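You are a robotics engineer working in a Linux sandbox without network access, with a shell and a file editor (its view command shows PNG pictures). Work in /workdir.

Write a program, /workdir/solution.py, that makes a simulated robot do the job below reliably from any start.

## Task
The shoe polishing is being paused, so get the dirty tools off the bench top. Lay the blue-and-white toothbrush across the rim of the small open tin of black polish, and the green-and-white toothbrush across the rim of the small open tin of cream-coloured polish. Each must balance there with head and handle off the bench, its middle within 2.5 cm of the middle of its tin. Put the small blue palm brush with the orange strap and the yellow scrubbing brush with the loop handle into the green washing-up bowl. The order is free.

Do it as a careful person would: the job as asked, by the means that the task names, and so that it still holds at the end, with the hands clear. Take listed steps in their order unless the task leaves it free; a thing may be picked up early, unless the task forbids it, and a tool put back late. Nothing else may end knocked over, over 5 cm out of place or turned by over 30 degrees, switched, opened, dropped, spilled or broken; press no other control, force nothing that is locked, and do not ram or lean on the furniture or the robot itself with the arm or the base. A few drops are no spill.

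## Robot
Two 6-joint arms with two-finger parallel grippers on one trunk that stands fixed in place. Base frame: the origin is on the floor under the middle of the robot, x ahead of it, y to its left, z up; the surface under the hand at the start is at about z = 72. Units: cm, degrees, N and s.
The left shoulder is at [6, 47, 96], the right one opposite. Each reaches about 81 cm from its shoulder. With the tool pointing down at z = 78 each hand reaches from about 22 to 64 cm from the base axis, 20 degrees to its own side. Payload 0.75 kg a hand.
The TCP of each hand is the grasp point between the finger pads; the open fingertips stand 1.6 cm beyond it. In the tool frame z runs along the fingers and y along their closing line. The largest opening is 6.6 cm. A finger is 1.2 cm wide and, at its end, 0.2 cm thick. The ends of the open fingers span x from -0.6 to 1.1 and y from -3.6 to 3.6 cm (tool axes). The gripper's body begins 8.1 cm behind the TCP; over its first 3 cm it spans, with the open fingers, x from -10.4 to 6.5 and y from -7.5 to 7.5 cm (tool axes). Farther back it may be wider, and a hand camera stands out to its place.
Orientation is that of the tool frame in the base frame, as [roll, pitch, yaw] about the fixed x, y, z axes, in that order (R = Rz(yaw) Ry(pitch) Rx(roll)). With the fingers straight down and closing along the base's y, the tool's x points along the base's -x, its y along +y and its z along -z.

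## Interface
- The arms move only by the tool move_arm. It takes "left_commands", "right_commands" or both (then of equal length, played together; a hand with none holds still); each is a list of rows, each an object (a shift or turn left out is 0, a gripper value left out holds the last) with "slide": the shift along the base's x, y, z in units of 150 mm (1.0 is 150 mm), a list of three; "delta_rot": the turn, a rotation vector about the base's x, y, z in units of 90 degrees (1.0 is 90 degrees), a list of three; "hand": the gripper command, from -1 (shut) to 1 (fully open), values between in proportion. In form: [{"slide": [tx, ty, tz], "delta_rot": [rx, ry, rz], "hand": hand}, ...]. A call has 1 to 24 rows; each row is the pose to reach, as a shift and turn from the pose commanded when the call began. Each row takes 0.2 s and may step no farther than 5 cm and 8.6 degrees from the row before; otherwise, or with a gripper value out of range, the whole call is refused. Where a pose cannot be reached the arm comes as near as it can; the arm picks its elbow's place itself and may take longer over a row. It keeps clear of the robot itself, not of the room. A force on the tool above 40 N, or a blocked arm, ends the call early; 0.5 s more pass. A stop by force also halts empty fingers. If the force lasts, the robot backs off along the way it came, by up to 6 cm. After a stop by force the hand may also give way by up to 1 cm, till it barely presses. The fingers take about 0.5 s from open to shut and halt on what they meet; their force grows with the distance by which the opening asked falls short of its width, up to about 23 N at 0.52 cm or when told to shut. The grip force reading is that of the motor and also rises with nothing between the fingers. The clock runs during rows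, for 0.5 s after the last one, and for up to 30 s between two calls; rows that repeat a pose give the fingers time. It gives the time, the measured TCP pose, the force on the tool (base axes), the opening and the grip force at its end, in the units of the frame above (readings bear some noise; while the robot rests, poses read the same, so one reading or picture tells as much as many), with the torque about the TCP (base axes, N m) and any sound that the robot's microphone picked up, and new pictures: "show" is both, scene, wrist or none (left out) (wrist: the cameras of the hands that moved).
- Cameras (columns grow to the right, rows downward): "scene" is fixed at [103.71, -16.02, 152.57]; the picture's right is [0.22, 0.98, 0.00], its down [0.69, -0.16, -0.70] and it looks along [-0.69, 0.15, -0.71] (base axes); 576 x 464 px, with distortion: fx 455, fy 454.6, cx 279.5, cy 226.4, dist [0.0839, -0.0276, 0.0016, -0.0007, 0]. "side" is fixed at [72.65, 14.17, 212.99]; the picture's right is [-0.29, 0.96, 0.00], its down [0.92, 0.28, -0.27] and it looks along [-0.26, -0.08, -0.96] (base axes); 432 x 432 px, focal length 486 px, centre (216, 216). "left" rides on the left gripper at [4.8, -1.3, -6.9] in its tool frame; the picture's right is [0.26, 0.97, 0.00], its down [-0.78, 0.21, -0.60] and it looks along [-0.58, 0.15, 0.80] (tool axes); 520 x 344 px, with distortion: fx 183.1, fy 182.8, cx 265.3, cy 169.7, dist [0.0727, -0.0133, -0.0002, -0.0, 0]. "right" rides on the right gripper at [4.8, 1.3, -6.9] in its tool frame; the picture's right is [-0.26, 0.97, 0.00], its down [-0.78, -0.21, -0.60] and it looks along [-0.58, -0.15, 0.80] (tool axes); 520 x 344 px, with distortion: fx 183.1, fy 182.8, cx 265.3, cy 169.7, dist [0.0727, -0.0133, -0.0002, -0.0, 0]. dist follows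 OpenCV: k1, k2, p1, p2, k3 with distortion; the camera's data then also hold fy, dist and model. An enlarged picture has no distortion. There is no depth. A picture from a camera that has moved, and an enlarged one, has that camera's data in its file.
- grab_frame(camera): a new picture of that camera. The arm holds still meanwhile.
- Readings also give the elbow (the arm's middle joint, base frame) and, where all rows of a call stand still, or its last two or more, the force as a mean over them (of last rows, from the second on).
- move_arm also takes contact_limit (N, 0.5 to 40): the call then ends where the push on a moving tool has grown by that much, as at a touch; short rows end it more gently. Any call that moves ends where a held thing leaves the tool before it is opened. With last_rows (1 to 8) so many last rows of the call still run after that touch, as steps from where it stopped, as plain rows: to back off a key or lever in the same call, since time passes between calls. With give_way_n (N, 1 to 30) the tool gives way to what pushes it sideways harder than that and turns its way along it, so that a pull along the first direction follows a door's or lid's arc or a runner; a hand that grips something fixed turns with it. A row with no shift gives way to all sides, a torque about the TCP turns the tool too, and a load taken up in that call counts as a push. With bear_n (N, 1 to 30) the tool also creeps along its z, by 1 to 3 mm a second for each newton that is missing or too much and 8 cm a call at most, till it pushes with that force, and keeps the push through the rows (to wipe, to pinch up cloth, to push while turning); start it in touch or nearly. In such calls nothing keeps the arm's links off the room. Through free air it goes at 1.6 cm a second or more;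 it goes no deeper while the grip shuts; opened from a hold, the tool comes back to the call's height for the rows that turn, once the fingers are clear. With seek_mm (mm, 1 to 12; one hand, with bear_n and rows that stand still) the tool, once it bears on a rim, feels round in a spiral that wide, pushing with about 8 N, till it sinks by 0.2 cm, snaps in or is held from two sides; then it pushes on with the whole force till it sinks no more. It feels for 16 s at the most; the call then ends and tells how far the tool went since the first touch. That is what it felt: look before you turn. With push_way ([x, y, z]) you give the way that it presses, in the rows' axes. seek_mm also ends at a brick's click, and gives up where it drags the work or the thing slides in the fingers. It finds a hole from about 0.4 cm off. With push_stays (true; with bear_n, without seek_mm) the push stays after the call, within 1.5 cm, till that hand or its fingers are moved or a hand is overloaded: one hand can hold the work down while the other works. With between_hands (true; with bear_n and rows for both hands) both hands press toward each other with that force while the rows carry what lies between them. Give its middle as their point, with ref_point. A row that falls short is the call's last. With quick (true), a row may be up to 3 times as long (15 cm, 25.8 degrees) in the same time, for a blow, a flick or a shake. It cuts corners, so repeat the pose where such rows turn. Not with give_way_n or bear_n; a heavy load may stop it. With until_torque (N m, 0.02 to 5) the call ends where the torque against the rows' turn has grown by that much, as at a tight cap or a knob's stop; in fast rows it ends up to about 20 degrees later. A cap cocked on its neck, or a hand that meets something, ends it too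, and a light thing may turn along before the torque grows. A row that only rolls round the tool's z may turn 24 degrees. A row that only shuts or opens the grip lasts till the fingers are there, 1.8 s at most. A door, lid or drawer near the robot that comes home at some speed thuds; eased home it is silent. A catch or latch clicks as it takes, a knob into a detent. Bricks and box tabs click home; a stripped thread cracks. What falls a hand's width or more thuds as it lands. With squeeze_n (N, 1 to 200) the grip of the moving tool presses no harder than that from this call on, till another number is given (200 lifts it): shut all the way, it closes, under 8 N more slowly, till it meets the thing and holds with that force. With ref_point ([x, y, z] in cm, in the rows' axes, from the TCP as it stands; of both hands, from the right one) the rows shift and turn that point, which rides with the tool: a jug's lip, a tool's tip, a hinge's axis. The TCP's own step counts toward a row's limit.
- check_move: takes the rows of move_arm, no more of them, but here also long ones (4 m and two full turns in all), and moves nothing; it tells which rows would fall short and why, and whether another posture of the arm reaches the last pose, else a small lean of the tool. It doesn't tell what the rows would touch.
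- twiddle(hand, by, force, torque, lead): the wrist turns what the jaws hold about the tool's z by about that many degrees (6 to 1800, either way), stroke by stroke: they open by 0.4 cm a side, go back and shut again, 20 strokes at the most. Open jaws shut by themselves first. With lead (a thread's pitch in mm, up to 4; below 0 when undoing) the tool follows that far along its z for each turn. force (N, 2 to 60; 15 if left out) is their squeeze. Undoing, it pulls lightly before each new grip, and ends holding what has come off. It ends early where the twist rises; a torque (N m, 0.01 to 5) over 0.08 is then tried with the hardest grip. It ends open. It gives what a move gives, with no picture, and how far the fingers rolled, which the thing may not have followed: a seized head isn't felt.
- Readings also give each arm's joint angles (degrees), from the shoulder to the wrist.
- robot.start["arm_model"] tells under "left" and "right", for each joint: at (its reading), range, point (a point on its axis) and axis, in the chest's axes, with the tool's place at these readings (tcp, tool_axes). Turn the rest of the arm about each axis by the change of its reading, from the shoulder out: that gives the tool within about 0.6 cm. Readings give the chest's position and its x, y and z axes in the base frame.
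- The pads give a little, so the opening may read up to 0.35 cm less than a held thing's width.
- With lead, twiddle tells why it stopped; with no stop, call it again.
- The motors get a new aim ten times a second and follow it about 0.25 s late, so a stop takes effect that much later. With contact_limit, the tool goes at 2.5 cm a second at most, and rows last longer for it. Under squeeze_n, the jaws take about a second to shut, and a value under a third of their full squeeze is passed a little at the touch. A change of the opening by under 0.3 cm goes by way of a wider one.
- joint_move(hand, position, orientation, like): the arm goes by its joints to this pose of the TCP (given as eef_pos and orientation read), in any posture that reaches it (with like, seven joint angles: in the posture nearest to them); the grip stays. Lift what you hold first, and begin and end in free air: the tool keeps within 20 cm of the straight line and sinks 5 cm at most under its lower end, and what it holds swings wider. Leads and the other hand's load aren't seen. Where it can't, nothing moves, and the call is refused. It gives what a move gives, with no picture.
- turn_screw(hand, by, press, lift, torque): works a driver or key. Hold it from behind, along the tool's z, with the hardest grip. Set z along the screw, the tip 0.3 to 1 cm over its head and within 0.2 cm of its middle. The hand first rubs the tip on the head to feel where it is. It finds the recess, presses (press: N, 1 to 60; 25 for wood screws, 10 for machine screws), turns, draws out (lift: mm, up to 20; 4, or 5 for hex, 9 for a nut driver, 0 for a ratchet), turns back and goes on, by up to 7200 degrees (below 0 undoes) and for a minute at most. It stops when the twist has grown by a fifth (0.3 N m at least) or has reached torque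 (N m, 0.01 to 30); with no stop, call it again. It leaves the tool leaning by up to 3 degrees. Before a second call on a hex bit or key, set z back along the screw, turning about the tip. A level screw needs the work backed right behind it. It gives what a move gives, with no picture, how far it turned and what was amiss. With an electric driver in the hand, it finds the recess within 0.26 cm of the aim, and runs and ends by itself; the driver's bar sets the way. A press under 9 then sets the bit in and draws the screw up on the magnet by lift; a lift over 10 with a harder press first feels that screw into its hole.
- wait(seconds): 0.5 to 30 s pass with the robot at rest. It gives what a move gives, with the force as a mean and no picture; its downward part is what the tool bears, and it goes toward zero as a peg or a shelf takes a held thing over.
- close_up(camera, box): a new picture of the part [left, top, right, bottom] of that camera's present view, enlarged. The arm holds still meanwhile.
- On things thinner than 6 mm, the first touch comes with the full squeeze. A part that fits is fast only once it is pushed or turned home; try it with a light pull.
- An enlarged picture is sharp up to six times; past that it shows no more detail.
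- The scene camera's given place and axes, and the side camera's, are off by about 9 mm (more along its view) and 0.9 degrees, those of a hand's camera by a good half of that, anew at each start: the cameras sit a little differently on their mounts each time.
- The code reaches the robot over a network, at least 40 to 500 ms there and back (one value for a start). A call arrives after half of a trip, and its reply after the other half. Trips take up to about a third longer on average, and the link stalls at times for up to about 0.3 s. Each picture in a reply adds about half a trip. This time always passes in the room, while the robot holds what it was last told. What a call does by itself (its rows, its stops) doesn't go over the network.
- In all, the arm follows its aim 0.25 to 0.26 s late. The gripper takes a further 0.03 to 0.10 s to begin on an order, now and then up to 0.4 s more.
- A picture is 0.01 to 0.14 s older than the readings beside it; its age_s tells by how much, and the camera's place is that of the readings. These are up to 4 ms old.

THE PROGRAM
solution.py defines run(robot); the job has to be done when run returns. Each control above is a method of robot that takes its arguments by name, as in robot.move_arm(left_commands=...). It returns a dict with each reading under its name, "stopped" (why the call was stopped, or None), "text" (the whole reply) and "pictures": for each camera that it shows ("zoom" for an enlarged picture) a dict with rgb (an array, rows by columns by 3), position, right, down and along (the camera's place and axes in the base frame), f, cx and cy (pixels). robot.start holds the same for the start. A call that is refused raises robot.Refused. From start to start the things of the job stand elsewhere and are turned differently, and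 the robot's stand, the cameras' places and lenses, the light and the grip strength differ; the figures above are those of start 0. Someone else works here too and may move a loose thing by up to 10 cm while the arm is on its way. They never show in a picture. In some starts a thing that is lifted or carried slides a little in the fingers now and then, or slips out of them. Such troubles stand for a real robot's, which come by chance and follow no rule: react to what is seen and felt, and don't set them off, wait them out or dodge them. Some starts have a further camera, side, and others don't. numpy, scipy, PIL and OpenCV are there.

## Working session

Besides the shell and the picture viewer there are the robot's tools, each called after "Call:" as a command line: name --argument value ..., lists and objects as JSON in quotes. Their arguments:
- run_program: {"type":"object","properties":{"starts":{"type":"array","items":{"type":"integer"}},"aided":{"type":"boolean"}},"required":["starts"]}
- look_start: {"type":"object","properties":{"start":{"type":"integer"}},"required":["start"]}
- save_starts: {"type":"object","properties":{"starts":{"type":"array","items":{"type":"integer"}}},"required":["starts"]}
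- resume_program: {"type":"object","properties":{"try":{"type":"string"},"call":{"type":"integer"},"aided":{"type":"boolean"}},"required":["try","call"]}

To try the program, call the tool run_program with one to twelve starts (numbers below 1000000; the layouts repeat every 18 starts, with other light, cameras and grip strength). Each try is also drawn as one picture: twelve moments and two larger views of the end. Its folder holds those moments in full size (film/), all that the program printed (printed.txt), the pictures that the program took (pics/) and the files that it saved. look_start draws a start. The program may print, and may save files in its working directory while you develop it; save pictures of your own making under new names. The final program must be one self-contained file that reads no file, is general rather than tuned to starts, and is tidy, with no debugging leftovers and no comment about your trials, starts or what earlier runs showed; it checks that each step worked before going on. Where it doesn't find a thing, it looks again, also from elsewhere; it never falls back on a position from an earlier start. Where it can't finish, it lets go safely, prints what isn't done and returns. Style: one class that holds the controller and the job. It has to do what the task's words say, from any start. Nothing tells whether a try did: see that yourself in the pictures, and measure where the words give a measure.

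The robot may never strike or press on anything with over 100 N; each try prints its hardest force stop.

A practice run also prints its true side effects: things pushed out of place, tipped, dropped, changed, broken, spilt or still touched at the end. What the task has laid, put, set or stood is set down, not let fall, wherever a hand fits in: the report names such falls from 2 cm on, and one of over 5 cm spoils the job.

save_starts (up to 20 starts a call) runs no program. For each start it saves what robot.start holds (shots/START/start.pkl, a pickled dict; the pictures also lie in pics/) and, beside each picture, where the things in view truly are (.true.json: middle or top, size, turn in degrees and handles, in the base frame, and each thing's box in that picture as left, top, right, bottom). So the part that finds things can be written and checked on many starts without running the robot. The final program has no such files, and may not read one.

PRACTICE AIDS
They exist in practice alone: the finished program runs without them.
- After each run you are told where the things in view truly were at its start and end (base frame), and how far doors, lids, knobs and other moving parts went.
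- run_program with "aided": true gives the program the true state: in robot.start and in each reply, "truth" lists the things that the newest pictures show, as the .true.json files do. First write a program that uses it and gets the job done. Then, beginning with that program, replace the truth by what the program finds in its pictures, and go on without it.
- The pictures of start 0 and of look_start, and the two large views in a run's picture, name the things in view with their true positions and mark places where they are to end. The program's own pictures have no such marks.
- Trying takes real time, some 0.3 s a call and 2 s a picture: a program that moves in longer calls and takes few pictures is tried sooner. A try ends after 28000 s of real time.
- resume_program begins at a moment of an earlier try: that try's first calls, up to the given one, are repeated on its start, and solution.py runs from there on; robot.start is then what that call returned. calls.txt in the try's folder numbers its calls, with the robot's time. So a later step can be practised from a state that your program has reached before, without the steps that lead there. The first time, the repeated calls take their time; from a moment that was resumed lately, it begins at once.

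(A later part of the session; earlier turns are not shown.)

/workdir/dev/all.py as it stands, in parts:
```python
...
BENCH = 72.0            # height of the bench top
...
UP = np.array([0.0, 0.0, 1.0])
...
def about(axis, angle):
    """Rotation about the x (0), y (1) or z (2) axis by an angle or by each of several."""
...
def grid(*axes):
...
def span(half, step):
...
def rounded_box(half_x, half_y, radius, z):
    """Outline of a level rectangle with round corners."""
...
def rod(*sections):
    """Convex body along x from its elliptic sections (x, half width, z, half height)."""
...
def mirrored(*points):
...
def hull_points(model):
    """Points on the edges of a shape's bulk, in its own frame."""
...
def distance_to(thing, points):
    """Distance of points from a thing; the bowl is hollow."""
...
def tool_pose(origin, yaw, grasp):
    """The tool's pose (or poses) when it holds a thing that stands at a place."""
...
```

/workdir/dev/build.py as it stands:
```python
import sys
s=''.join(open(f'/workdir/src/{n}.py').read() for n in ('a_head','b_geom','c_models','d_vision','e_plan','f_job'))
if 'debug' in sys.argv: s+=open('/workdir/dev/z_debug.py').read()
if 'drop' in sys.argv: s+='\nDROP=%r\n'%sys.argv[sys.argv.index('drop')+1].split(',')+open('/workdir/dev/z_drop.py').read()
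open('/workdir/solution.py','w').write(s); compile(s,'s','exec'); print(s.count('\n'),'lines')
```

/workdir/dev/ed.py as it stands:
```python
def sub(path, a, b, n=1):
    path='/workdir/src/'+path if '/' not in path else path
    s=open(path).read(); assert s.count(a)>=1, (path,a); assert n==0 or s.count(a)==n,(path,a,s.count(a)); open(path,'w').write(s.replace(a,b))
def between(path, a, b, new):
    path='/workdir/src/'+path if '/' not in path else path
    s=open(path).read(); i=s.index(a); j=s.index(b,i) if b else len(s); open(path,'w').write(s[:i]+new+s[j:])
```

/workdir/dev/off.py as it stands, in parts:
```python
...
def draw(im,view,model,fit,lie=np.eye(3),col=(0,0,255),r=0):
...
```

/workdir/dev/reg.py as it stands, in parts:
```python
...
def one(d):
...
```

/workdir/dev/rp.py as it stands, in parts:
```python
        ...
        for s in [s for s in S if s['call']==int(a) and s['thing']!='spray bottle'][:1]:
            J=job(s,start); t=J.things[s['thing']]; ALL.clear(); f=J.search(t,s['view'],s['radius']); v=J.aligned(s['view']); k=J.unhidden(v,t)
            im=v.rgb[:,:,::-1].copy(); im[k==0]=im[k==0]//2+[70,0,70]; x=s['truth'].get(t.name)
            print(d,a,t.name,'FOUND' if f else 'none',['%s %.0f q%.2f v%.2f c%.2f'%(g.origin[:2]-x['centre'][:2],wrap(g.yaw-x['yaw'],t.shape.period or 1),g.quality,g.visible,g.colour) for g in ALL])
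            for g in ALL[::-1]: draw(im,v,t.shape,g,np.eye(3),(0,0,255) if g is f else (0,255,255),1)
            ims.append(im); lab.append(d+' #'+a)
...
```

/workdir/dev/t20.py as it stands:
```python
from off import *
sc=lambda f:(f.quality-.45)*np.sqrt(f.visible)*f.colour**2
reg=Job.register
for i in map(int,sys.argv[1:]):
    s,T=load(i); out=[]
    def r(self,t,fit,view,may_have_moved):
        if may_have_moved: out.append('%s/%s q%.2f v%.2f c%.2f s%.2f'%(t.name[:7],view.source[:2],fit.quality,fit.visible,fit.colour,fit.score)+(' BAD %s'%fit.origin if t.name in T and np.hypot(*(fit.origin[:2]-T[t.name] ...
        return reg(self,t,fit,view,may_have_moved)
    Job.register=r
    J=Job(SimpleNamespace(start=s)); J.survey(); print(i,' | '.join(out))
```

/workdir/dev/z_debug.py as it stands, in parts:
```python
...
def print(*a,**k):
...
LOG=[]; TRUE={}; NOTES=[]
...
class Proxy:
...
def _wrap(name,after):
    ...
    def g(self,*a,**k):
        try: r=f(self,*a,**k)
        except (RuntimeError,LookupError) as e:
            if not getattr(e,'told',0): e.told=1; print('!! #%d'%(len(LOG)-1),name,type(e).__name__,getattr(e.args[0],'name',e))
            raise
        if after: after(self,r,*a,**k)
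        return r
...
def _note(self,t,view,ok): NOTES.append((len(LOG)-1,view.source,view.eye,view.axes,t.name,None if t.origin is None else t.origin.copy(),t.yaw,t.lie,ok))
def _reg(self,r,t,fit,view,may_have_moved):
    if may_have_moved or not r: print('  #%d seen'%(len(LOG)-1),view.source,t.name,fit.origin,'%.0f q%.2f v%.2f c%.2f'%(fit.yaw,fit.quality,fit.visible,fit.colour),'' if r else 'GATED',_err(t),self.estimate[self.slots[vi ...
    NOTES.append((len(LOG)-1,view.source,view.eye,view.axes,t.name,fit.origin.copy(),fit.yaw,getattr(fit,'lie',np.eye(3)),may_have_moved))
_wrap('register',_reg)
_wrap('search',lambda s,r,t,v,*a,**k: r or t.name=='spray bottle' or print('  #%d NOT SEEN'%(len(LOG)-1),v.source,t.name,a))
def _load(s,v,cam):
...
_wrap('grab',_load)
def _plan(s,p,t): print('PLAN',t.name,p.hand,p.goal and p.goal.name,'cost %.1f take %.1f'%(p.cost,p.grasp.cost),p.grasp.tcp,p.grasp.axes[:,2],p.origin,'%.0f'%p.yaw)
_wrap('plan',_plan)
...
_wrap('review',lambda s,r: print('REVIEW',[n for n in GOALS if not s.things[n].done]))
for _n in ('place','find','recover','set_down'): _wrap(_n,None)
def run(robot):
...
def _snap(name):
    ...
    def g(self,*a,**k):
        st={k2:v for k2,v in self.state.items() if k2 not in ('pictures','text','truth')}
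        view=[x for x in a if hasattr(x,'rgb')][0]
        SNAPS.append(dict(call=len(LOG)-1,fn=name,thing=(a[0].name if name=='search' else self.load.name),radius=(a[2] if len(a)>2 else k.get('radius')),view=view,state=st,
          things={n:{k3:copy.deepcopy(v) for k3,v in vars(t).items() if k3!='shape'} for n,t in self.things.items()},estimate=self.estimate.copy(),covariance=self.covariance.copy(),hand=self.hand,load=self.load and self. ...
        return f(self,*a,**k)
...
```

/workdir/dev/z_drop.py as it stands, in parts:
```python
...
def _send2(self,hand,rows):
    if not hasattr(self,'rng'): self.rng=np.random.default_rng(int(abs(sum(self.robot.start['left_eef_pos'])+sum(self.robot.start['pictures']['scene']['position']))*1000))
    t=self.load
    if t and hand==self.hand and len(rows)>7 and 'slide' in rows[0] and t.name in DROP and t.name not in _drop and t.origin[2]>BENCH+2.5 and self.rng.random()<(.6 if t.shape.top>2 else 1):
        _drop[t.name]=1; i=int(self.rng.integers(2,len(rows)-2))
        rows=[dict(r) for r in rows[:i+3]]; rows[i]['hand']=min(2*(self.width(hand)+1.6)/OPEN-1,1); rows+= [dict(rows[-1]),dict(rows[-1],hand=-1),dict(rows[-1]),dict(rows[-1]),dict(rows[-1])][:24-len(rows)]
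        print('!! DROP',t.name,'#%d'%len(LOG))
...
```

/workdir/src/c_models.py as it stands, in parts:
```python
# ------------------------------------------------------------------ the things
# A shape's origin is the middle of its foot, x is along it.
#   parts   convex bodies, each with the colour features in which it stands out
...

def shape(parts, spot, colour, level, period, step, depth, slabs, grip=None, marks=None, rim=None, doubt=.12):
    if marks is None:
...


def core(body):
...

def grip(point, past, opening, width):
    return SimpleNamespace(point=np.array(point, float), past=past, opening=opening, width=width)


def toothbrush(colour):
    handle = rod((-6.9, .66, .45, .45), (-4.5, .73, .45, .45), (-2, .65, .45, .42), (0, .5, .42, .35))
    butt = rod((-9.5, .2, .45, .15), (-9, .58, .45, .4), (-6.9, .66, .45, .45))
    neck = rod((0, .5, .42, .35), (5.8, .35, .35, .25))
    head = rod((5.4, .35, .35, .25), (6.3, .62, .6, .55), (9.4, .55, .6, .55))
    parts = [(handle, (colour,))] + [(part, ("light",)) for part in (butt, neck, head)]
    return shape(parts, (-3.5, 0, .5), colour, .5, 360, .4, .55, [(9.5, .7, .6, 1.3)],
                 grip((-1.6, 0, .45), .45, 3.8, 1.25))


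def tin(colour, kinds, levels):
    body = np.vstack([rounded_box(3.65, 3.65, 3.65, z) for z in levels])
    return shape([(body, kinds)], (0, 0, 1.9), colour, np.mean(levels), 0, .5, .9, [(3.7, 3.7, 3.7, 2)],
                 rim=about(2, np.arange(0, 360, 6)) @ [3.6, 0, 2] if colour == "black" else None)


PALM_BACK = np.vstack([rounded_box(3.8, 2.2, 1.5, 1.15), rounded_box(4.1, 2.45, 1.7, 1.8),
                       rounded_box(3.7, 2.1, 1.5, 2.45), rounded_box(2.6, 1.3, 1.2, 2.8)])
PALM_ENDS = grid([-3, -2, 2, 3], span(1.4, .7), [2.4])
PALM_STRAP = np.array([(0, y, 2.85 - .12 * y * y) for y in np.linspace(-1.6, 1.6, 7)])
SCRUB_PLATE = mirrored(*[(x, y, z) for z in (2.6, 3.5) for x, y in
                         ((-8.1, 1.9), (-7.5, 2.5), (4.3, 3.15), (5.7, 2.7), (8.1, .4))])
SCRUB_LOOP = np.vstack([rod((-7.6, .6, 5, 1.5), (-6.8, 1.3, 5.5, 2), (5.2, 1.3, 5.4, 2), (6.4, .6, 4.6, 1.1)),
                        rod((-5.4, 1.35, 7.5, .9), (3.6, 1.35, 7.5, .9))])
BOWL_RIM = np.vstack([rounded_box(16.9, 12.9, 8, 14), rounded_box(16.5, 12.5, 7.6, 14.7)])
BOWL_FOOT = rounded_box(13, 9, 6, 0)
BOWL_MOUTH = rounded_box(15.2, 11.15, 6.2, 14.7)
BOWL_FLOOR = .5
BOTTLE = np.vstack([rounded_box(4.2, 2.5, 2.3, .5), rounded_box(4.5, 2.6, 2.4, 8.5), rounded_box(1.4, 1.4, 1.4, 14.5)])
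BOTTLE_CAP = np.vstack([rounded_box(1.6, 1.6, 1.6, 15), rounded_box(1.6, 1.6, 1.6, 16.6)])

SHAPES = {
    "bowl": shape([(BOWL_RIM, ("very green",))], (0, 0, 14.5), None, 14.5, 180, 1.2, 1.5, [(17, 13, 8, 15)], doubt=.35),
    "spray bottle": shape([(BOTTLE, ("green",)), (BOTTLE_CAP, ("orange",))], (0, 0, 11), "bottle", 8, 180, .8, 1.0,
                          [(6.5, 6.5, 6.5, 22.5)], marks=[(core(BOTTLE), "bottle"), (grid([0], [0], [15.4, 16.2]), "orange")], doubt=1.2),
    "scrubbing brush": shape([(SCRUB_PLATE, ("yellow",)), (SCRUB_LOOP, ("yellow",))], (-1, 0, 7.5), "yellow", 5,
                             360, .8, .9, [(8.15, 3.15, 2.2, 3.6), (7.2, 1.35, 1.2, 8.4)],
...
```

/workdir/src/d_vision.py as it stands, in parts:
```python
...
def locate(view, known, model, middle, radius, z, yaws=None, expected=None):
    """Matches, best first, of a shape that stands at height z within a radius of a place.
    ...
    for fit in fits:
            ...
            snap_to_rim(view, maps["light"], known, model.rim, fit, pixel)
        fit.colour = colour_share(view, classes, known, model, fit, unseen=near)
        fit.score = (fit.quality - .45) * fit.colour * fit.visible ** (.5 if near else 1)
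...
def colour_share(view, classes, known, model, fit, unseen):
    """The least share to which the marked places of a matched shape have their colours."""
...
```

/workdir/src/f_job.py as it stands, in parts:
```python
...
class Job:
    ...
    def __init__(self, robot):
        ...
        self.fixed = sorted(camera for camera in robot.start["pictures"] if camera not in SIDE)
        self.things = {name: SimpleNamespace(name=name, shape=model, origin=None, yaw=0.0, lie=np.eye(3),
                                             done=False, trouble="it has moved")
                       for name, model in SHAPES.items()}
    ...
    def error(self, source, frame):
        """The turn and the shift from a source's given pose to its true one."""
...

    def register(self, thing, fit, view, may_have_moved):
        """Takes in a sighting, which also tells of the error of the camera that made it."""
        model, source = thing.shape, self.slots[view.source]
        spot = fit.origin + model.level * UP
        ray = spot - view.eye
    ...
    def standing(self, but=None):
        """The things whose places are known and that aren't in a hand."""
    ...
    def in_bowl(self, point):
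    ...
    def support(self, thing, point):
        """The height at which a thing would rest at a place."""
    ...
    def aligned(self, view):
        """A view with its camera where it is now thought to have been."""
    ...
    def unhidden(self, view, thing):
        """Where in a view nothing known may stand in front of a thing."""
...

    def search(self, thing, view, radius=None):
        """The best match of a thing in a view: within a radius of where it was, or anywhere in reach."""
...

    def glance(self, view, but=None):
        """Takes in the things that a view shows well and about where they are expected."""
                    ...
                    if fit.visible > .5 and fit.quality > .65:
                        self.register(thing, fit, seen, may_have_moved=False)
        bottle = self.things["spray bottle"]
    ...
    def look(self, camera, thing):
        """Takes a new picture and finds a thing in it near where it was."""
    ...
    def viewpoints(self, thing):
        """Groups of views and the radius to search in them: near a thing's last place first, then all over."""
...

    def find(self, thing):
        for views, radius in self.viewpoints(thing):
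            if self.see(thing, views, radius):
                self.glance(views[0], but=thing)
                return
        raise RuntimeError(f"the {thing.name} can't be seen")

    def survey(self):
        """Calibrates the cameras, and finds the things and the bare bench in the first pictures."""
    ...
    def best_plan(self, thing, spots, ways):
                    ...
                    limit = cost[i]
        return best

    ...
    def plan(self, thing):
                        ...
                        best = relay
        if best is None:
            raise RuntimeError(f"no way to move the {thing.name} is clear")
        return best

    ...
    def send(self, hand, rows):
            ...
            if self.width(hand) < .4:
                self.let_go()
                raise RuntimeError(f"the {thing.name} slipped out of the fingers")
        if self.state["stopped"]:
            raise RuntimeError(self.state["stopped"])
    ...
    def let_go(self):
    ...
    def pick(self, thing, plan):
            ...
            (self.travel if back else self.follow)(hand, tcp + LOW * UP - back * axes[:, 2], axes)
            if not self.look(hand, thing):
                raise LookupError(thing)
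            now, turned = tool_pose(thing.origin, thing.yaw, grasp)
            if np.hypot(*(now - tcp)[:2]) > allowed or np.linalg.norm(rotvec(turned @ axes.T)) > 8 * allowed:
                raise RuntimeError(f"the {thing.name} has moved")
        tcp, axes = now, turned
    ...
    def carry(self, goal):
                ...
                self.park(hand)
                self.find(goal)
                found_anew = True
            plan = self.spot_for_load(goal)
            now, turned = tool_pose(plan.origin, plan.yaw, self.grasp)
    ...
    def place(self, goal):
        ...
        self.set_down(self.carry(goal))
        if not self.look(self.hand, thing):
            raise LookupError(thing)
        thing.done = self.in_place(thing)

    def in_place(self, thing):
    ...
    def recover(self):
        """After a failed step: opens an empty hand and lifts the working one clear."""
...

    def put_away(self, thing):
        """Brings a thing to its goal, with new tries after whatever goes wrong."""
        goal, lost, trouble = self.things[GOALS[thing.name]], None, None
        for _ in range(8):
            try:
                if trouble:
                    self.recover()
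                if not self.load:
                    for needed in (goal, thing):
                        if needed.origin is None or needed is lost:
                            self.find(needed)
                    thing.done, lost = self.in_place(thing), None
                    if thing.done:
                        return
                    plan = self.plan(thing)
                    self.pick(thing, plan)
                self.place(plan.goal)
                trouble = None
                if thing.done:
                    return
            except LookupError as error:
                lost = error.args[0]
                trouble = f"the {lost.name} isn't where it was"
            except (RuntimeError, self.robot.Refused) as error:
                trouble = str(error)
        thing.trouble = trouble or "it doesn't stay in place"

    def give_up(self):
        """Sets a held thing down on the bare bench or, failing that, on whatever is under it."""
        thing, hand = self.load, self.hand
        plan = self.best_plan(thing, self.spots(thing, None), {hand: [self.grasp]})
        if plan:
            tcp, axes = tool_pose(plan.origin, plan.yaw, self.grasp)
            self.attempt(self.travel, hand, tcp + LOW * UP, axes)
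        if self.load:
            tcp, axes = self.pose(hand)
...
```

```bash
cd /workdir/dev && python3 - <<'EOF'
from ed import *
between('c_models.py','# A shape\'s origin','def shape(','''# A shape's origin is the middle of its foot, and x runs along it.
#   parts   convex bodies, each with the colour features in which it stands out
#   spot    a point that is sure to have its main colour
#   level   the height at which its outline mostly runs
#   period  the turn after which it looks the same (0: it is round)
#   step    the step of the search
#   depth   how far from the outline colours are compared
#   slabs   its bulk, as upright prisms (half length, half width, corner radius, height)
#   grip    where the pads meet it, how far the fingertips go past that, the opening and its width
#   marks   points, with the colour that a true match has there
#   rim     points on a bright line
#   doubt   how far off a good match may be

''')
between('c_models.py','def grip(',None,'''def grip(point, past, opening, width):
    return SimpleNamespace(point=np.array(point, float), past=past, opening=opening, width=width)


def toothbrush(colour):
    handle = rod((-6.9, .66, .45, .45), (-4.5, .73, .45, .45), (-2, .65, .45, .42), (0, .5, .42, .35))
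    butt = rod((-9.5, .2, .45, .15), (-9, .58, .45, .4), (-6.9, .66, .45, .45))
    neck = rod((0, .5, .42, .35), (5.8, .35, .35, .25))
    head = rod((5.4, .35, .35, .25), (6.3, .62, .6, .55), (9.4, .55, .6, .55))
    parts = [(handle, (colour,))] + [(part, ("light",)) for part in (butt, neck, head)]
    return shape(parts, spot=(-3.5, 0, .5), colour=colour, level=.5, period=360, step=.4, depth=.55,
                 slabs=[(9.5, .7, .6, 1.3)], grip=grip((-1.6, 0, .45), .45, 3.8, 1.25))


def tin(colour, kinds, levels, rim=None):
    body = np.vstack([rounded_box(3.65, 3.65, 3.65, z) for z in levels])
    return shape([(body, kinds)], spot=(0, 0, 1.9), colour=colour, level=np.mean(levels), period=0, step=.5, depth=.9,
                 slabs=[(3.7, 3.7, 3.7, 2)], rim=rim)


def palm_brush():
    back = np.vstack([rounded_box(3.8, 2.2, 1.5, 1.15), rounded_box(4.1, 2.45, 1.7, 1.8),
                      rounded_box(3.7, 2.1, 1.5, 2.45), rounded_box(2.6, 1.3, 1.2, 2.8)])
    ends = grid([-3, -2, 2, 3], span(1.4, .7), [2.4])
    strap = np.array([(0, y, 2.85 - .12 * y * y) for y in span(1.6, .53)])
    return shape([(back, ("very blue", "orange"))], spot=(2, 0, 2), colour="blue", level=2, period=180, step=.6,
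                 depth=.9, slabs=[(4.1, 2.5, 1.5, 2.9)], grip=grip((0, 0, 1.8), 1.35, 6.6, 4.85),
                 marks=[(ends, "blue"), (strap, "warm")])


def scrubbing_brush(upright=True):
    plate = mirrored(*[(x, y, z) for z in (2.6, 3.5) for x, y in
                       ((-8.1, 1.9), (-7.5, 2.5), (4.3, 3.15), (5.7, 2.7), (8.1, .4))])
    loop = np.vstack([rod((-7.6, .6, 5, 1.5), (-6.8, 1.3, 5.5, 2), (5.2, 1.3, 5.4, 2), (6.4, .6, 4.6, 1.1)),
                      rod((-5.4, 1.35, 7.5, .9), (3.6, 1.35, 7.5, .9))])
    if upright:
        return shape([(plate, ("yellow",)), (loop, ("yellow",))], spot=(-1, 0, 7.5), colour="yellow", level=5,
                     period=360, step=.8, depth=.9, slabs=[(8.15, 3.15, 2.2, 3.6), (7.2, 1.35, 1.2, 8.4)],
                     grip=grip((-.5, 0, 7.5), 2.0, 6.6, 2.6), doubt=.2)
    block = np.vstack([rounded_box(7.8, 2.9, 2.4, 3.5), rounded_box(7.3, 2.7, 2.4, .2)])
    block, loop, bar = ((points - 4.2 * UP) @ about(0, 106).T + 2.6 * UP
                        for points in (block, loop + [.6, 0, 0], grid(span(4.5, 1), [0], [7.4])))
    return shape([(block, ("yellow", "light")), (loop, ("yellow", "light"))], spot=bar.mean(0), colour="yellow",
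                 level=3, period=360, step=.8, depth=.9, slabs=[(8.15, 4.4, 2, 6.2)],
                 grip=grip((0, 1.85, 5), 1.4, 6.6, 3.4), marks=[(bar, "yellow")], doubt=.3)


def spray_bottle():
    body = np.vstack([rounded_box(4.2, 2.5, 2.3, .5), rounded_box(4.5, 2.6, 2.4, 8.5), rounded_box(1.4, 1.4, 1.4, 14.5)])
    cap = np.vstack([rounded_box(1.6, 1.6, 1.6, z) for z in (15, 16.6)])
    return shape([(body, ("green",)), (cap, ("orange",))], spot=(0, 0, 11), colour="bottle", level=8, period=180,
                 step=.8, depth=1.0, slabs=[(6.5, 6.5, 6.5, 22.5)],
                 marks=[(core(body), "bottle"), (grid([0], [0], [15.4, 16.2]), "orange")], doubt=1.2)


BOWL_RIM = np.vstack([rounded_box(16.9, 12.9, 8, 14), rounded_box(16.5, 12.5, 7.6, 14.7)])
BOWL_FOOT = rounded_box(13, 9, 6, 0)
BOWL_MOUTH = rounded_box(15.2, 11.15, 6.2, 14.7)
BOWL_FLOOR = .5

SHAPES = {
    "bowl": shape([(BOWL_RIM, ("very green",))], spot=(0, 0, 14.5), colour=None, level=14.5, period=180, step=1.2,
                  depth=1.5, slabs=[(17, 13, 8, 15)], doubt=.35),
    "spray bottle": spray_bottle(),
    "scrubbing brush": scrubbing_brush(),
    "palm brush": palm_brush(),
    "blue toothbrush": toothbrush("blue"),
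    "green toothbrush": toothbrush("green"),
    "black tin": tin("black", ("neutral", "dark"), (.1, 1.95), rim=about(2, np.arange(0, 360, 6)) @ [3.6, 0, 2]),
    "cream tin": tin("cream", ("cream",), (1.95,)),
}
TOPPLED = {"scrubbing brush": [scrubbing_brush(upright=False)]}
GOALS = {"palm brush": "bowl", "scrubbing brush": "bowl",
         "blue toothbrush": "black tin", "green toothbrush": "cream tin"}
''')
sub('d_vision.py','''        fit.colour = colour_share(''','''        fit.shape, fit.view = model, view
        fit.colour = colour_share(''')
sub('f_job.py','''name=name, shape=model, origin=None, yaw=0.0, lie=np.eye(3),
                                             done=False, trouble="it has moved")''','''name=name, shape=model, origin=None, yaw=0.0, lie=np.eye(3),
                                             fell=False, done=False, trouble="it has moved")''')
sub('f_job.py','''    def register(self, thing, fit, view, may_have_moved):
        """Takes in a sighting, which also tells of the error of the camera that made it."""
        model, source = thing.shape, self.slots[view.source]
''','''    def register(self, thing, fit, may_have_moved):
        """Takes in a sighting, which also tells of the error of the camera that made it."""
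        model, view, source = fit.shape, fit.view, self.slots[fit.view.source]
        if model is not thing.shape:
            thing.shape, thing.origin = model, None
''')
sub('f_job.py','self.register(thing, fit, seen, may_have_moved=False)','self.register(thing, fit, may_have_moved=False)')
between('f_job.py','    def search(self, thing','    def glance(','''    def search(self, thing, model, view, radius=None):
        """The best match of a thing in a view: within a radius of where it was, or anywhere in reach."""
        seen = self.aligned(view)
        known = self.unhidden(seen, thing)
        if radius:
            z = self.support(thing, thing.origin)
            fits = locate(seen, known, model, thing.origin, radius, z, expected=thing.yaw)
        else:
            z = BENCH
            fits = locate(seen, known, model, (44, 0), 26 if thing is self.bowl else 64, z)
        for fit in fits:
            rest = self.support(thing, fit.origin)
            if rest != z:
                fit = (locate(seen, known, model, fit.origin, 4, rest, expected=fit.yaw) or [fit])[0]
            if not self.taken(thing, fit):
                return fit
        return None

    def taken(self, thing, fit):
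        """Whether a match lies where another thing of the same height is known to be."""
        points = hull_points(fit.shape) @ about(2, fit.yaw).T + fit.origin
        return any(other.shape.top == fit.shape.top and distance_to(other, points).min() < -.3
                   for other in self.standing(but=thing))

    def see(self, thing, views, radius=None):
        """Takes in the best sighting of a thing that some views give, if there is one."""
        models = [SHAPES[thing.name]] + TOPPLED.get(thing.name, []) * thing.fell
        fits = [fit for fit in (self.search(thing, model, view, radius) for view in views for model in models) if fit]
        if fits:
            self.register(thing, max(fits, key=lambda fit: fit.score), may_have_moved=True)
        return bool(fits)

''')
sub('f_job.py','''                self.let_go()
                raise RuntimeError(f"the {thing.name} slipped out of the fingers")''','''                self.let_go()
                thing.fell = True
                raise LookupError(thing)''')
sub('f_job.py','''            if not self.look(hand, thing):
                raise LookupError(thing)
            now, turned = tool_pose(thing.origin, thing.yaw, grasp)
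            if np.hypot(*(now - tcp)[:2]) > allowed or''','''            if not self.look(hand, thing):
                raise LookupError(thing)
            now, turned = tool_pose(thing.origin, thing.yaw, grasp)
            if thing.shape.grip is not grip or np.hypot(*(now - tcp)[:2]) > allowed \\
                    or''')
sub('f_job.py','''        except (RuntimeError, self.robot.Refused) as error:
            print("A step failed:", error)''','''        except LookupError as error:
            print(f"A step failed: the {error.args[0].name} isn't where it was.")
        except (RuntimeError, self.robot.Refused) as error:
            print(f"A step failed: {error}.")''')
# debug adaptations
D='/workdir/dev/z_debug.py'
sub(D,"def _reg(self,r,t,fit,view,may_have_moved):\n","def _reg(self,r,t,fit,may_have_moved):\n    view=fit.view\n")
sub(D,"view.source,t.name,fit.origin,'%.0f q","view.source,t.name+('' if fit.shape is SHAPES[t.name] else ' TOPPLED'),fit.origin,'%.0f q")
sub(D,"lambda s,r,t,v,*a,**k: r or t.name=='spray bottle' or","lambda s,r,t,m,v,*a,**k: r or t.name=='spray bottle' or")
sub(D,"radius=(a[2] if len(a)>2 else k.get('radius'))","radius=(a[3] if len(a)>3 else k.get('radius')),toppled=a[1] is not SHAPES[a[0].name]")
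sub(D,"print('!! #%d'%(len(LOG)-1),name,type(e).__name__,getattr(e.args[0],'name',e))","print('!! #%d'%(len(LOG)-1),name,('slipped' if name=='send' else 'lost') if isinstance(e,LookupError) else '',getattr(e.args[0],'name',e))")
sub(D,"for _n in ('place','find'","for _n in ('send','place','find'")
for f in ('rp.py','reg.py','crops.py'):
    sub('/workdir/dev/'+f,"J.search(t,s['view']","J.search(t,TOPPLED[t.name][0] if s.get('toppled') else SHAPES[t.name],s['view']")
sub('/workdir/dev/rp.py',"draw(im,v,t.shape,g","draw(im,v,g.shape,g")
EOF
grep -n "register\|search" t20.py; cd ..; python3 dev/build.py debug drop "scrubbing brush"
```

```text
3:reg=Job.register
9:    Job.register=r
1421 lines
```

```bash
cd /workdir/dev && python3 - <<'EOF'
from ed import *
sub('f_job.py','''            if not self.taken(thing, fit):''','''            if self.plausible(thing, fit):''')
between('f_job.py','    def taken(','    def see(','''    def plausible(self, thing, fit):
        """Whether a match is neither behind the bowl nor in the place of another thing of its height."""
        eye = fit.view.eye
        ray = fit.origin + fit.shape.level * UP - eye
        at_rim = eye + ray * max((BENCH + self.bowl.shape.top - eye[2]) / ray[2], 0)
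        if thing is not self.bowl and self.in_bowl(at_rim) and not self.in_bowl(fit.origin):
            return False
        points = hull_points(fit.shape) @ about(2, fit.yaw).T + fit.origin
        return not any(other.shape.top == fit.shape.top and distance_to(other, points).min() < -.3
                       for other in self.standing(but=thing))

''')
between('f_job.py','    def find(self','    def survey(','''    def find(self, thing):
        for views, radius in self.viewpoints(thing):
            if self.see(thing, views, radius):
                self.glance(views[0], but=thing)
                return True
        return False

''')
sub('f_job.py','''                self.find(goal)
                found_anew = True
''','''                found_anew = self.find(goal)
                if not found_anew:
                    break
''')
between('f_job.py','    def put_away(','    def give_up(','''    def put_away(self, thing):
        """Brings a thing to its goal, with new tries after whatever goes wrong."""
        goal, lost, trouble = self.things[GOALS[thing.name]], None, None
        for _ in range(8):
            try:
                if trouble:
                    self.recover()
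                if not self.load:
                    for needed in (goal, thing):
                        if (needed.origin is None or needed is lost) and not self.find(needed):
                            thing.trouble = f"the {needed.name} can't be seen"
                            return
                    thing.done = self.in_place(thing)
                    if thing.done:
                        return
                    plan = self.plan(thing)
                    if plan is None:
                        if lost is thing:
                            thing.trouble = "no way to move it is clear"
                            return
                        raise LookupError(thing)
                    lost = None
                    self.pick(thing, plan)
                self.place(plan.goal)
                trouble = None
                if thing.done:
                    return
            except LookupError as error:
                lost = error.args[0]
                trouble = f"the {lost.name} isn't where it was"
            except (RuntimeError, self.robot.Refused) as error:
                trouble = str(error)
        thing.trouble = trouble or "it doesn't stay in place"

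''')
sub('f_job.py','''        if best is None:
            raise RuntimeError(f"no way to move the {thing.name} is clear")
        return best''','''        return best''')
sub('f_job.py','''        if not self.look(self.hand, thing):
            raise LookupError(thing)
        thing.done''','''        if not self.look(self.hand, thing):
            thing.fell = True
            raise LookupError(thing)
        thing.done''')
sub('/workdir/dev/z_debug.py',"def _plan(s,p,t): print(","def _plan(s,p,t): print('!! no plan',t.name) if not p else print(")
sub('/workdir/dev/t20.py',"Job.register=r","Job.register=r",0)
EOF
sed -n 3,9p t20.py | cut -c1-200; sed -i 's/(.6 if t.shape.top>2 else 1)/(1 if t.shape.top>2 else 1)/' z_drop.py; cd ..; python3 dev/build.py debug drop "scrubbing brush,palm brush"
```

```text
reg=Job.register
for i in map(int,sys.argv[1:]):
    s,T=load(i); out=[]
    def r(self,t,fit,view,may_have_moved):
        if may_have_moved: out.append('%s/%s q%.2f v%.2f c%.2f s%.2f'%(t.name[:7],view.source[:2],fit.quality,fit.visible,fit.colour,fit.score)+(' BAD %s'%fit.origin if t.name in T and np.hypot(*(fit.
        return reg(self,t,fit,view,may_have_moved)
    Job.register=r
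1433 lines
```

Call:
run_program --starts '[6,7,8,9,10,11]' --aided true

```text
start 6: the program ran to its end; ended at 278 s after 189 calls; force stops 0; side effects: none; picture: runs/011_start6/film.png
truly, at the start (base frame, cm): toothbrush middle [40.0, 34.9, 72.8], turned -90.0 degrees; tin of black polish middle [49.7, 24.9, 73.0], turned -149.0 degrees; toothbrush middle [40.7, -40.8, 72.8], turned -90.0 degrees; tin of clear polish middle [65.1, -23.4, 73.0], turned -32.0 degrees; blue palm brush middle [33.7, 32.4, 73.4], turned -55.0 degrees; washing up bowl middle [40.0, 0.0, 79.5], turned -90.0 degrees; scrubbing brush middle [29.2, -28.4, 76.2], turned -151.0 degrees; shoe cleaner spray trigger middle [55.9, -48.1, 90.0], turned to -0.0 degrees (shut 0.0, open 20.0)
truly, at the end (base frame, cm): toothbrush middle [48.6, 24.6, 74.8], turned -101.0 degrees; tin of black polish middle [49.6, 25.0, 73.0], turned -149.0 degrees; toothbrush middle [65.9, -23.7, 74.8], turned 0.0 degrees; tin of clear polish middle [64.8, -23.6, 73.0], turned -32.0 degrees; blue palm brush middle [39.3, 6.2, 73.8], turned -60.0 degrees; washing up bowl middle [40.0, 0.0, 79.5], turned -90.0 degrees; scrubbing brush middle [39.6, -5.2, 76.6], turned -150.0 degrees; shoe cleaner spray trigger middle [55.9, -48.1, 90.0], turned to -0.0 degrees (shut 0.0, open 20.0); shoe cleaner spray middle [57.0, -51.0, 83.2], turned -70.0 degrees; sponge middle [60.0, -40.0, 73.6]
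truly, parts that move: shoe cleaner spray trigger turns from 0 (shut) to 20 (open) degrees: -0 at the start, -0 to -0 on the way, -0 at the end
!! DROP palm brush #19
!! #19 send slipped palm brush
!! DROP scrubbing brush #72
!! #72 send slipped scrubbing brush
REVIEW []

start 7: the program ran to its end; ended at 462 s after 244 calls; force stops 0; side effects: scrubber was dropped, not set down; scrubbing brush was let fall 17 cm into its place; picture: runs/011_start7/film.png
truly, at the start (base frame, cm): toothbrush middle [41.0, 34.7, 72.8], turned -90.0 degrees; tin of black polish middle [49.0, 32.5, 73.0], turned 2.0 degrees; toothbrush middle [46.8, -28.7, 72.8], turned -90.0 degrees; tin of clear polish middle [60.7, -22.6, 73.0], turned 101.0 degrees; blue palm brush middle [27.3, 35.0, 73.4], turned 147.0 degrees; washing up bowl middle [38.0, 2.0, 79.5], turned 15.0 degrees; scrubbing brush middle [30.4, -43.1, 76.2], turned -22.0 degrees; bamboo lacing stick middle [62.0, 17.5, 72.2], turned 65.0 degrees
truly, at the end (base frame, cm): toothbrush middle [48.3, 32.1, 74.8], turned -80.0 degrees; tin of black polish middle [49.2, 32.7, 73.0], turned 2.0 degrees; toothbrush middle [59.6, -23.1, 74.8], turned -130.0 degrees; tin of clear polish middle [60.1, -22.8, 73.0], turned 102.0 degrees; blue palm brush middle [45.0, 4.1, 73.8], turned 15.0 degrees; washing up bowl middle [38.0, 1.9, 79.5], turned 15.0 degrees; scrubbing brush middle [23.0, -54.5, 74.5], turned -37.0 degrees; shoe cleaner spray trigger middle [54.5, -48.4, 90.0], turned to -0.0 degrees (shut 0.0, open 20.0); shoe cleaner spray middle [56.3, -50.8, 83.2], turned -53.0 degrees; sponge middle [60.0, -40.0, 73.6]
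truly, parts that move: shoe cleaner spray trigger turns from 0 (shut) to 20 (open) degrees: -0 at the start, -0 to -0 on the way, -0 at the end
!! DROP palm brush #19
!! #19 send slipped palm brush
!! DROP scrubbing brush #70
!! #70 send slipped scrubbing brush
!! no plan scrubbing brush
!! #90 pick  the blue toothbrush has moved
REVIEW ['scrubbing brush']
!! no plan scrubbing brush
!! #183 pick  the scrubbing brush has moved
REVIEW ['scrubbing brush']
REVIEW ['scrubbing brush']
Not done: the scrubbing brush isn't at the bowl (no way to move it is clear).

start 8: the program ran to its end; ended at 305 s after 182 calls; force stops 0; side effects: none; picture: runs/011_start8/film.png
truly, at the start (base frame, cm): toothbrush middle [36.9, 43.8, 72.8], turned -90.0 degrees; tin of black polish middle [52.6, 36.2, 73.0], turned -59.0 degrees; toothbrush middle [40.7, -37.1, 72.8], turned -90.0 degrees; tin of clear polish middle [49.0, -20.8, 73.0], turned -65.0 degrees; blue palm brush middle [27.9, 35.2, 73.4], turned 151.0 degrees; washing up bowl middle [36.8, 5.5, 79.5], turned -179.0 degrees; scrubbing brush middle [31.6, -36.4, 76.2], turned -91.0 degrees
truly, at the end (base frame, cm): toothbrush middle [51.5, 35.6, 74.8], turned -100.0 degrees; tin of black polish middle [52.5, 36.2, 73.0], turned -58.0 degrees; toothbrush middle [48.9, -21.0, 74.8], turned -90.0 degrees; tin of clear polish middle [49.0, -20.8, 73.0], turned -65.0 degrees; blue palm brush middle [44.5, 5.6, 73.8], turned 0.0 degrees; washing up bowl middle [36.8, 5.5, 79.5], turned -179.0 degrees; scrubbing brush middle [33.7, 5.3, 76.6], turned 61.0 degrees; shoe cleaner spray trigger middle [55.9, -43.1, 90.0], turned to -0.0 degrees (shut 0.0, open 20.0); shoe cleaner spray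 middle [57.0, -46.0, 83.2], turned -70.0 degrees; sponge middle [60.0, -35.0, 73.6]
truly, parts that move: shoe cleaner spray trigger turns from 0 (shut) to 20 (open) degrees: -0 at the start, -0 to -0 on the way, -0 at the end
!! DROP palm brush #22
!! #22 send slipped palm brush
!! DROP scrubbing brush #74
!! #74 send slipped scrubbing brush
REVIEW []

start 9: the program ran to its end; ended at 310 s after 185 calls; force stops 0; side effects: none; picture: runs/011_start9/film.png
truly, at the start (base frame, cm): toothbrush middle [45.1, 39.1, 72.8], turned -90.0 degrees; tin of black polish middle [52.0, 32.4, 73.0], turned 114.0 degrees; toothbrush middle [45.2, -28.7, 72.8], turned -90.0 degrees; tin of clear polish middle [62.4, -22.4, 73.0], turned 163.0 degrees; blue palm brush middle [36.8, 33.3, 73.4], turned 20.0 degrees; washing up bowl middle [38.2, 3.2, 79.5], turned -168.0 degrees; scrubbing brush middle [32.2, -23.1, 76.2], turned 168.0 degrees; bamboo lacing stick middle [62.0, 17.5, 72.2], turned 65.0 degrees
truly, at the end (base frame, cm): toothbrush middle [51.6, 31.8, 74.8], turned -99.0 degrees; tin of black polish middle [52.0, 32.4, 73.0], turned 114.0 degrees; toothbrush middle [63.3, -22.5, 74.8], turned -1.0 degrees; tin of clear polish middle [61.9, -22.6, 73.0], turned 164.0 degrees; blue palm brush middle [44.7, 1.7, 73.8], turned -15.0 degrees; washing up bowl middle [38.2, 3.2, 79.5], turned -168.0 degrees; scrubbing brush middle [34.1, 2.5, 76.6], turned -125.0 degrees; shoe cleaner spray trigger middle [55.9, -48.1, 90.0], turned to -0.0 degrees (shut 0.0, open 20.0); shoe cleaner spray middle [57.0, -51.0, 83.2], turned -70.0 degrees; sponge middle [60.0, -40.0, 73.6]
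truly, parts that move: shoe cleaner spray trigger turns from 0 (shut) to 20 (open) degrees: -0 at the start, -0 to -0 on the way, -0 at the end
!! DROP palm brush #21
!! #21 send slipped palm brush
!! DROP scrubbing brush #72
!! #72 send slipped scrubbing brush
REVIEW []

start 10: the program ran to its end; ended at 328 s after 187 calls; force stops 0; side effects: none; picture: runs/011_start10/film.png
truly, at the start (base frame, cm): toothbrush middle [38.8, 35.0, 72.8], turned -90.0 degrees; tin of black polish middle [52.1, 21.1, 73.0], turned -49.0 degrees; toothbrush middle [50.7, -40.7, 72.8], turned -90.0 degrees; tin of clear polish middle [61.6, -22.5, 73.0], turned 26.0 degrees; blue palm brush middle [29.0, 31.4, 73.4], turned 171.0 degrees; washing up bowl middle [38.4, -0.1, 79.5], turned 178.0 degrees; scrubbing brush middle [44.0, -34.7, 76.2], turned -99.0 degrees
truly, at the end (base frame, cm): toothbrush middle [51.3, 20.4, 74.8], turned -99.0 degrees; tin of black polish middle [51.9, 21.3, 73.0], turned -49.0 degrees; toothbrush middle [61.9, -23.2, 74.8], turned -18.0 degrees; tin of clear polish middle [61.4, -22.6, 73.0], turned 27.0 degrees; blue palm brush middle [32.0, -0.4, 73.8], turned -153.0 degrees; washing up bowl middle [38.4, -0.1, 79.5], turned 178.0 degrees; scrubbing brush middle [40.8, -0.7, 76.6], turned -121.0 degrees; shoe cleaner spray trigger middle [55.9, -53.1, 90.0], turned to -0.0 degrees (shut 0.0, open 20.0); shoe cleaner spray middle [57.0, -56.0, 83.2], turned -70.0 degrees; sponge middle [60.0, -45.0, 73.6]
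truly, parts that move: shoe cleaner spray trigger turns from 0 (shut) to 20 (open) degrees: -0 at the start, -0 to -0 on the way, -0 at the end
!! DROP palm brush #17
!! #17 send slipped palm brush
!! DROP scrubbing brush #70
!! #70 send slipped scrubbing brush
REVIEW []

start 11: the program ran to its end; ended at 283 s after 184 calls; force stops 0; side effects: none; picture: runs/011_start11/film.png
truly, at the start (base frame, cm): toothbrush middle [44.3, 29.3, 72.8], turned -90.0 degrees; tin of black polish middle [57.4, 34.7, 73.0], turned -51.0 degrees; toothbrush middle [43.4, -39.3, 72.8], turned -90.0 degrees; tin of clear polish middle [57.4, -35.0, 73.0], turned 178.0 degrees; blue palm brush middle [31.0, 31.7, 73.4], turned -50.0 degrees; washing up bowl middle [45.6, -4.1, 79.5], turned 96.0 degrees; scrubbing brush middle [31.4, -47.7, 76.2], turned -96.0 degrees
truly, at the end (base frame, cm): toothbrush middle [56.6, 34.1, 74.8], turned -80.0 degrees; tin of black polish middle [57.3, 34.7, 73.0], turned -52.0 degrees; toothbrush middle [56.4, -35.5, 74.8], turned -121.0 degrees; tin of clear polish middle [57.5, -34.9, 73.0], turned 179.0 degrees; blue palm brush middle [47.9, -1.2, 73.8], turned 109.0 degrees; washing up bowl middle [45.6, -4.1, 79.5], turned 96.0 degrees; scrubbing brush middle [45.5, -9.6, 76.6], turned -23.0 degrees; shoe cleaner spray trigger middle [61.0, -53.1, 90.0], turned to -0.0 degrees (shut 0.0, open 20.0); shoe cleaner spray middle [62.0, -56.0, 83.2], turned -70.0 degrees
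truly, parts that move: shoe cleaner spray trigger turns from 0 (shut) to 20 (open) degrees: -0 at the start, -0 to -0 on the way, -0 at the end
!! DROP palm brush #18
!! #18 send slipped palm brush
!! DROP scrubbing brush #70
!! #70 send slipped scrubbing brush
REVIEW []
```

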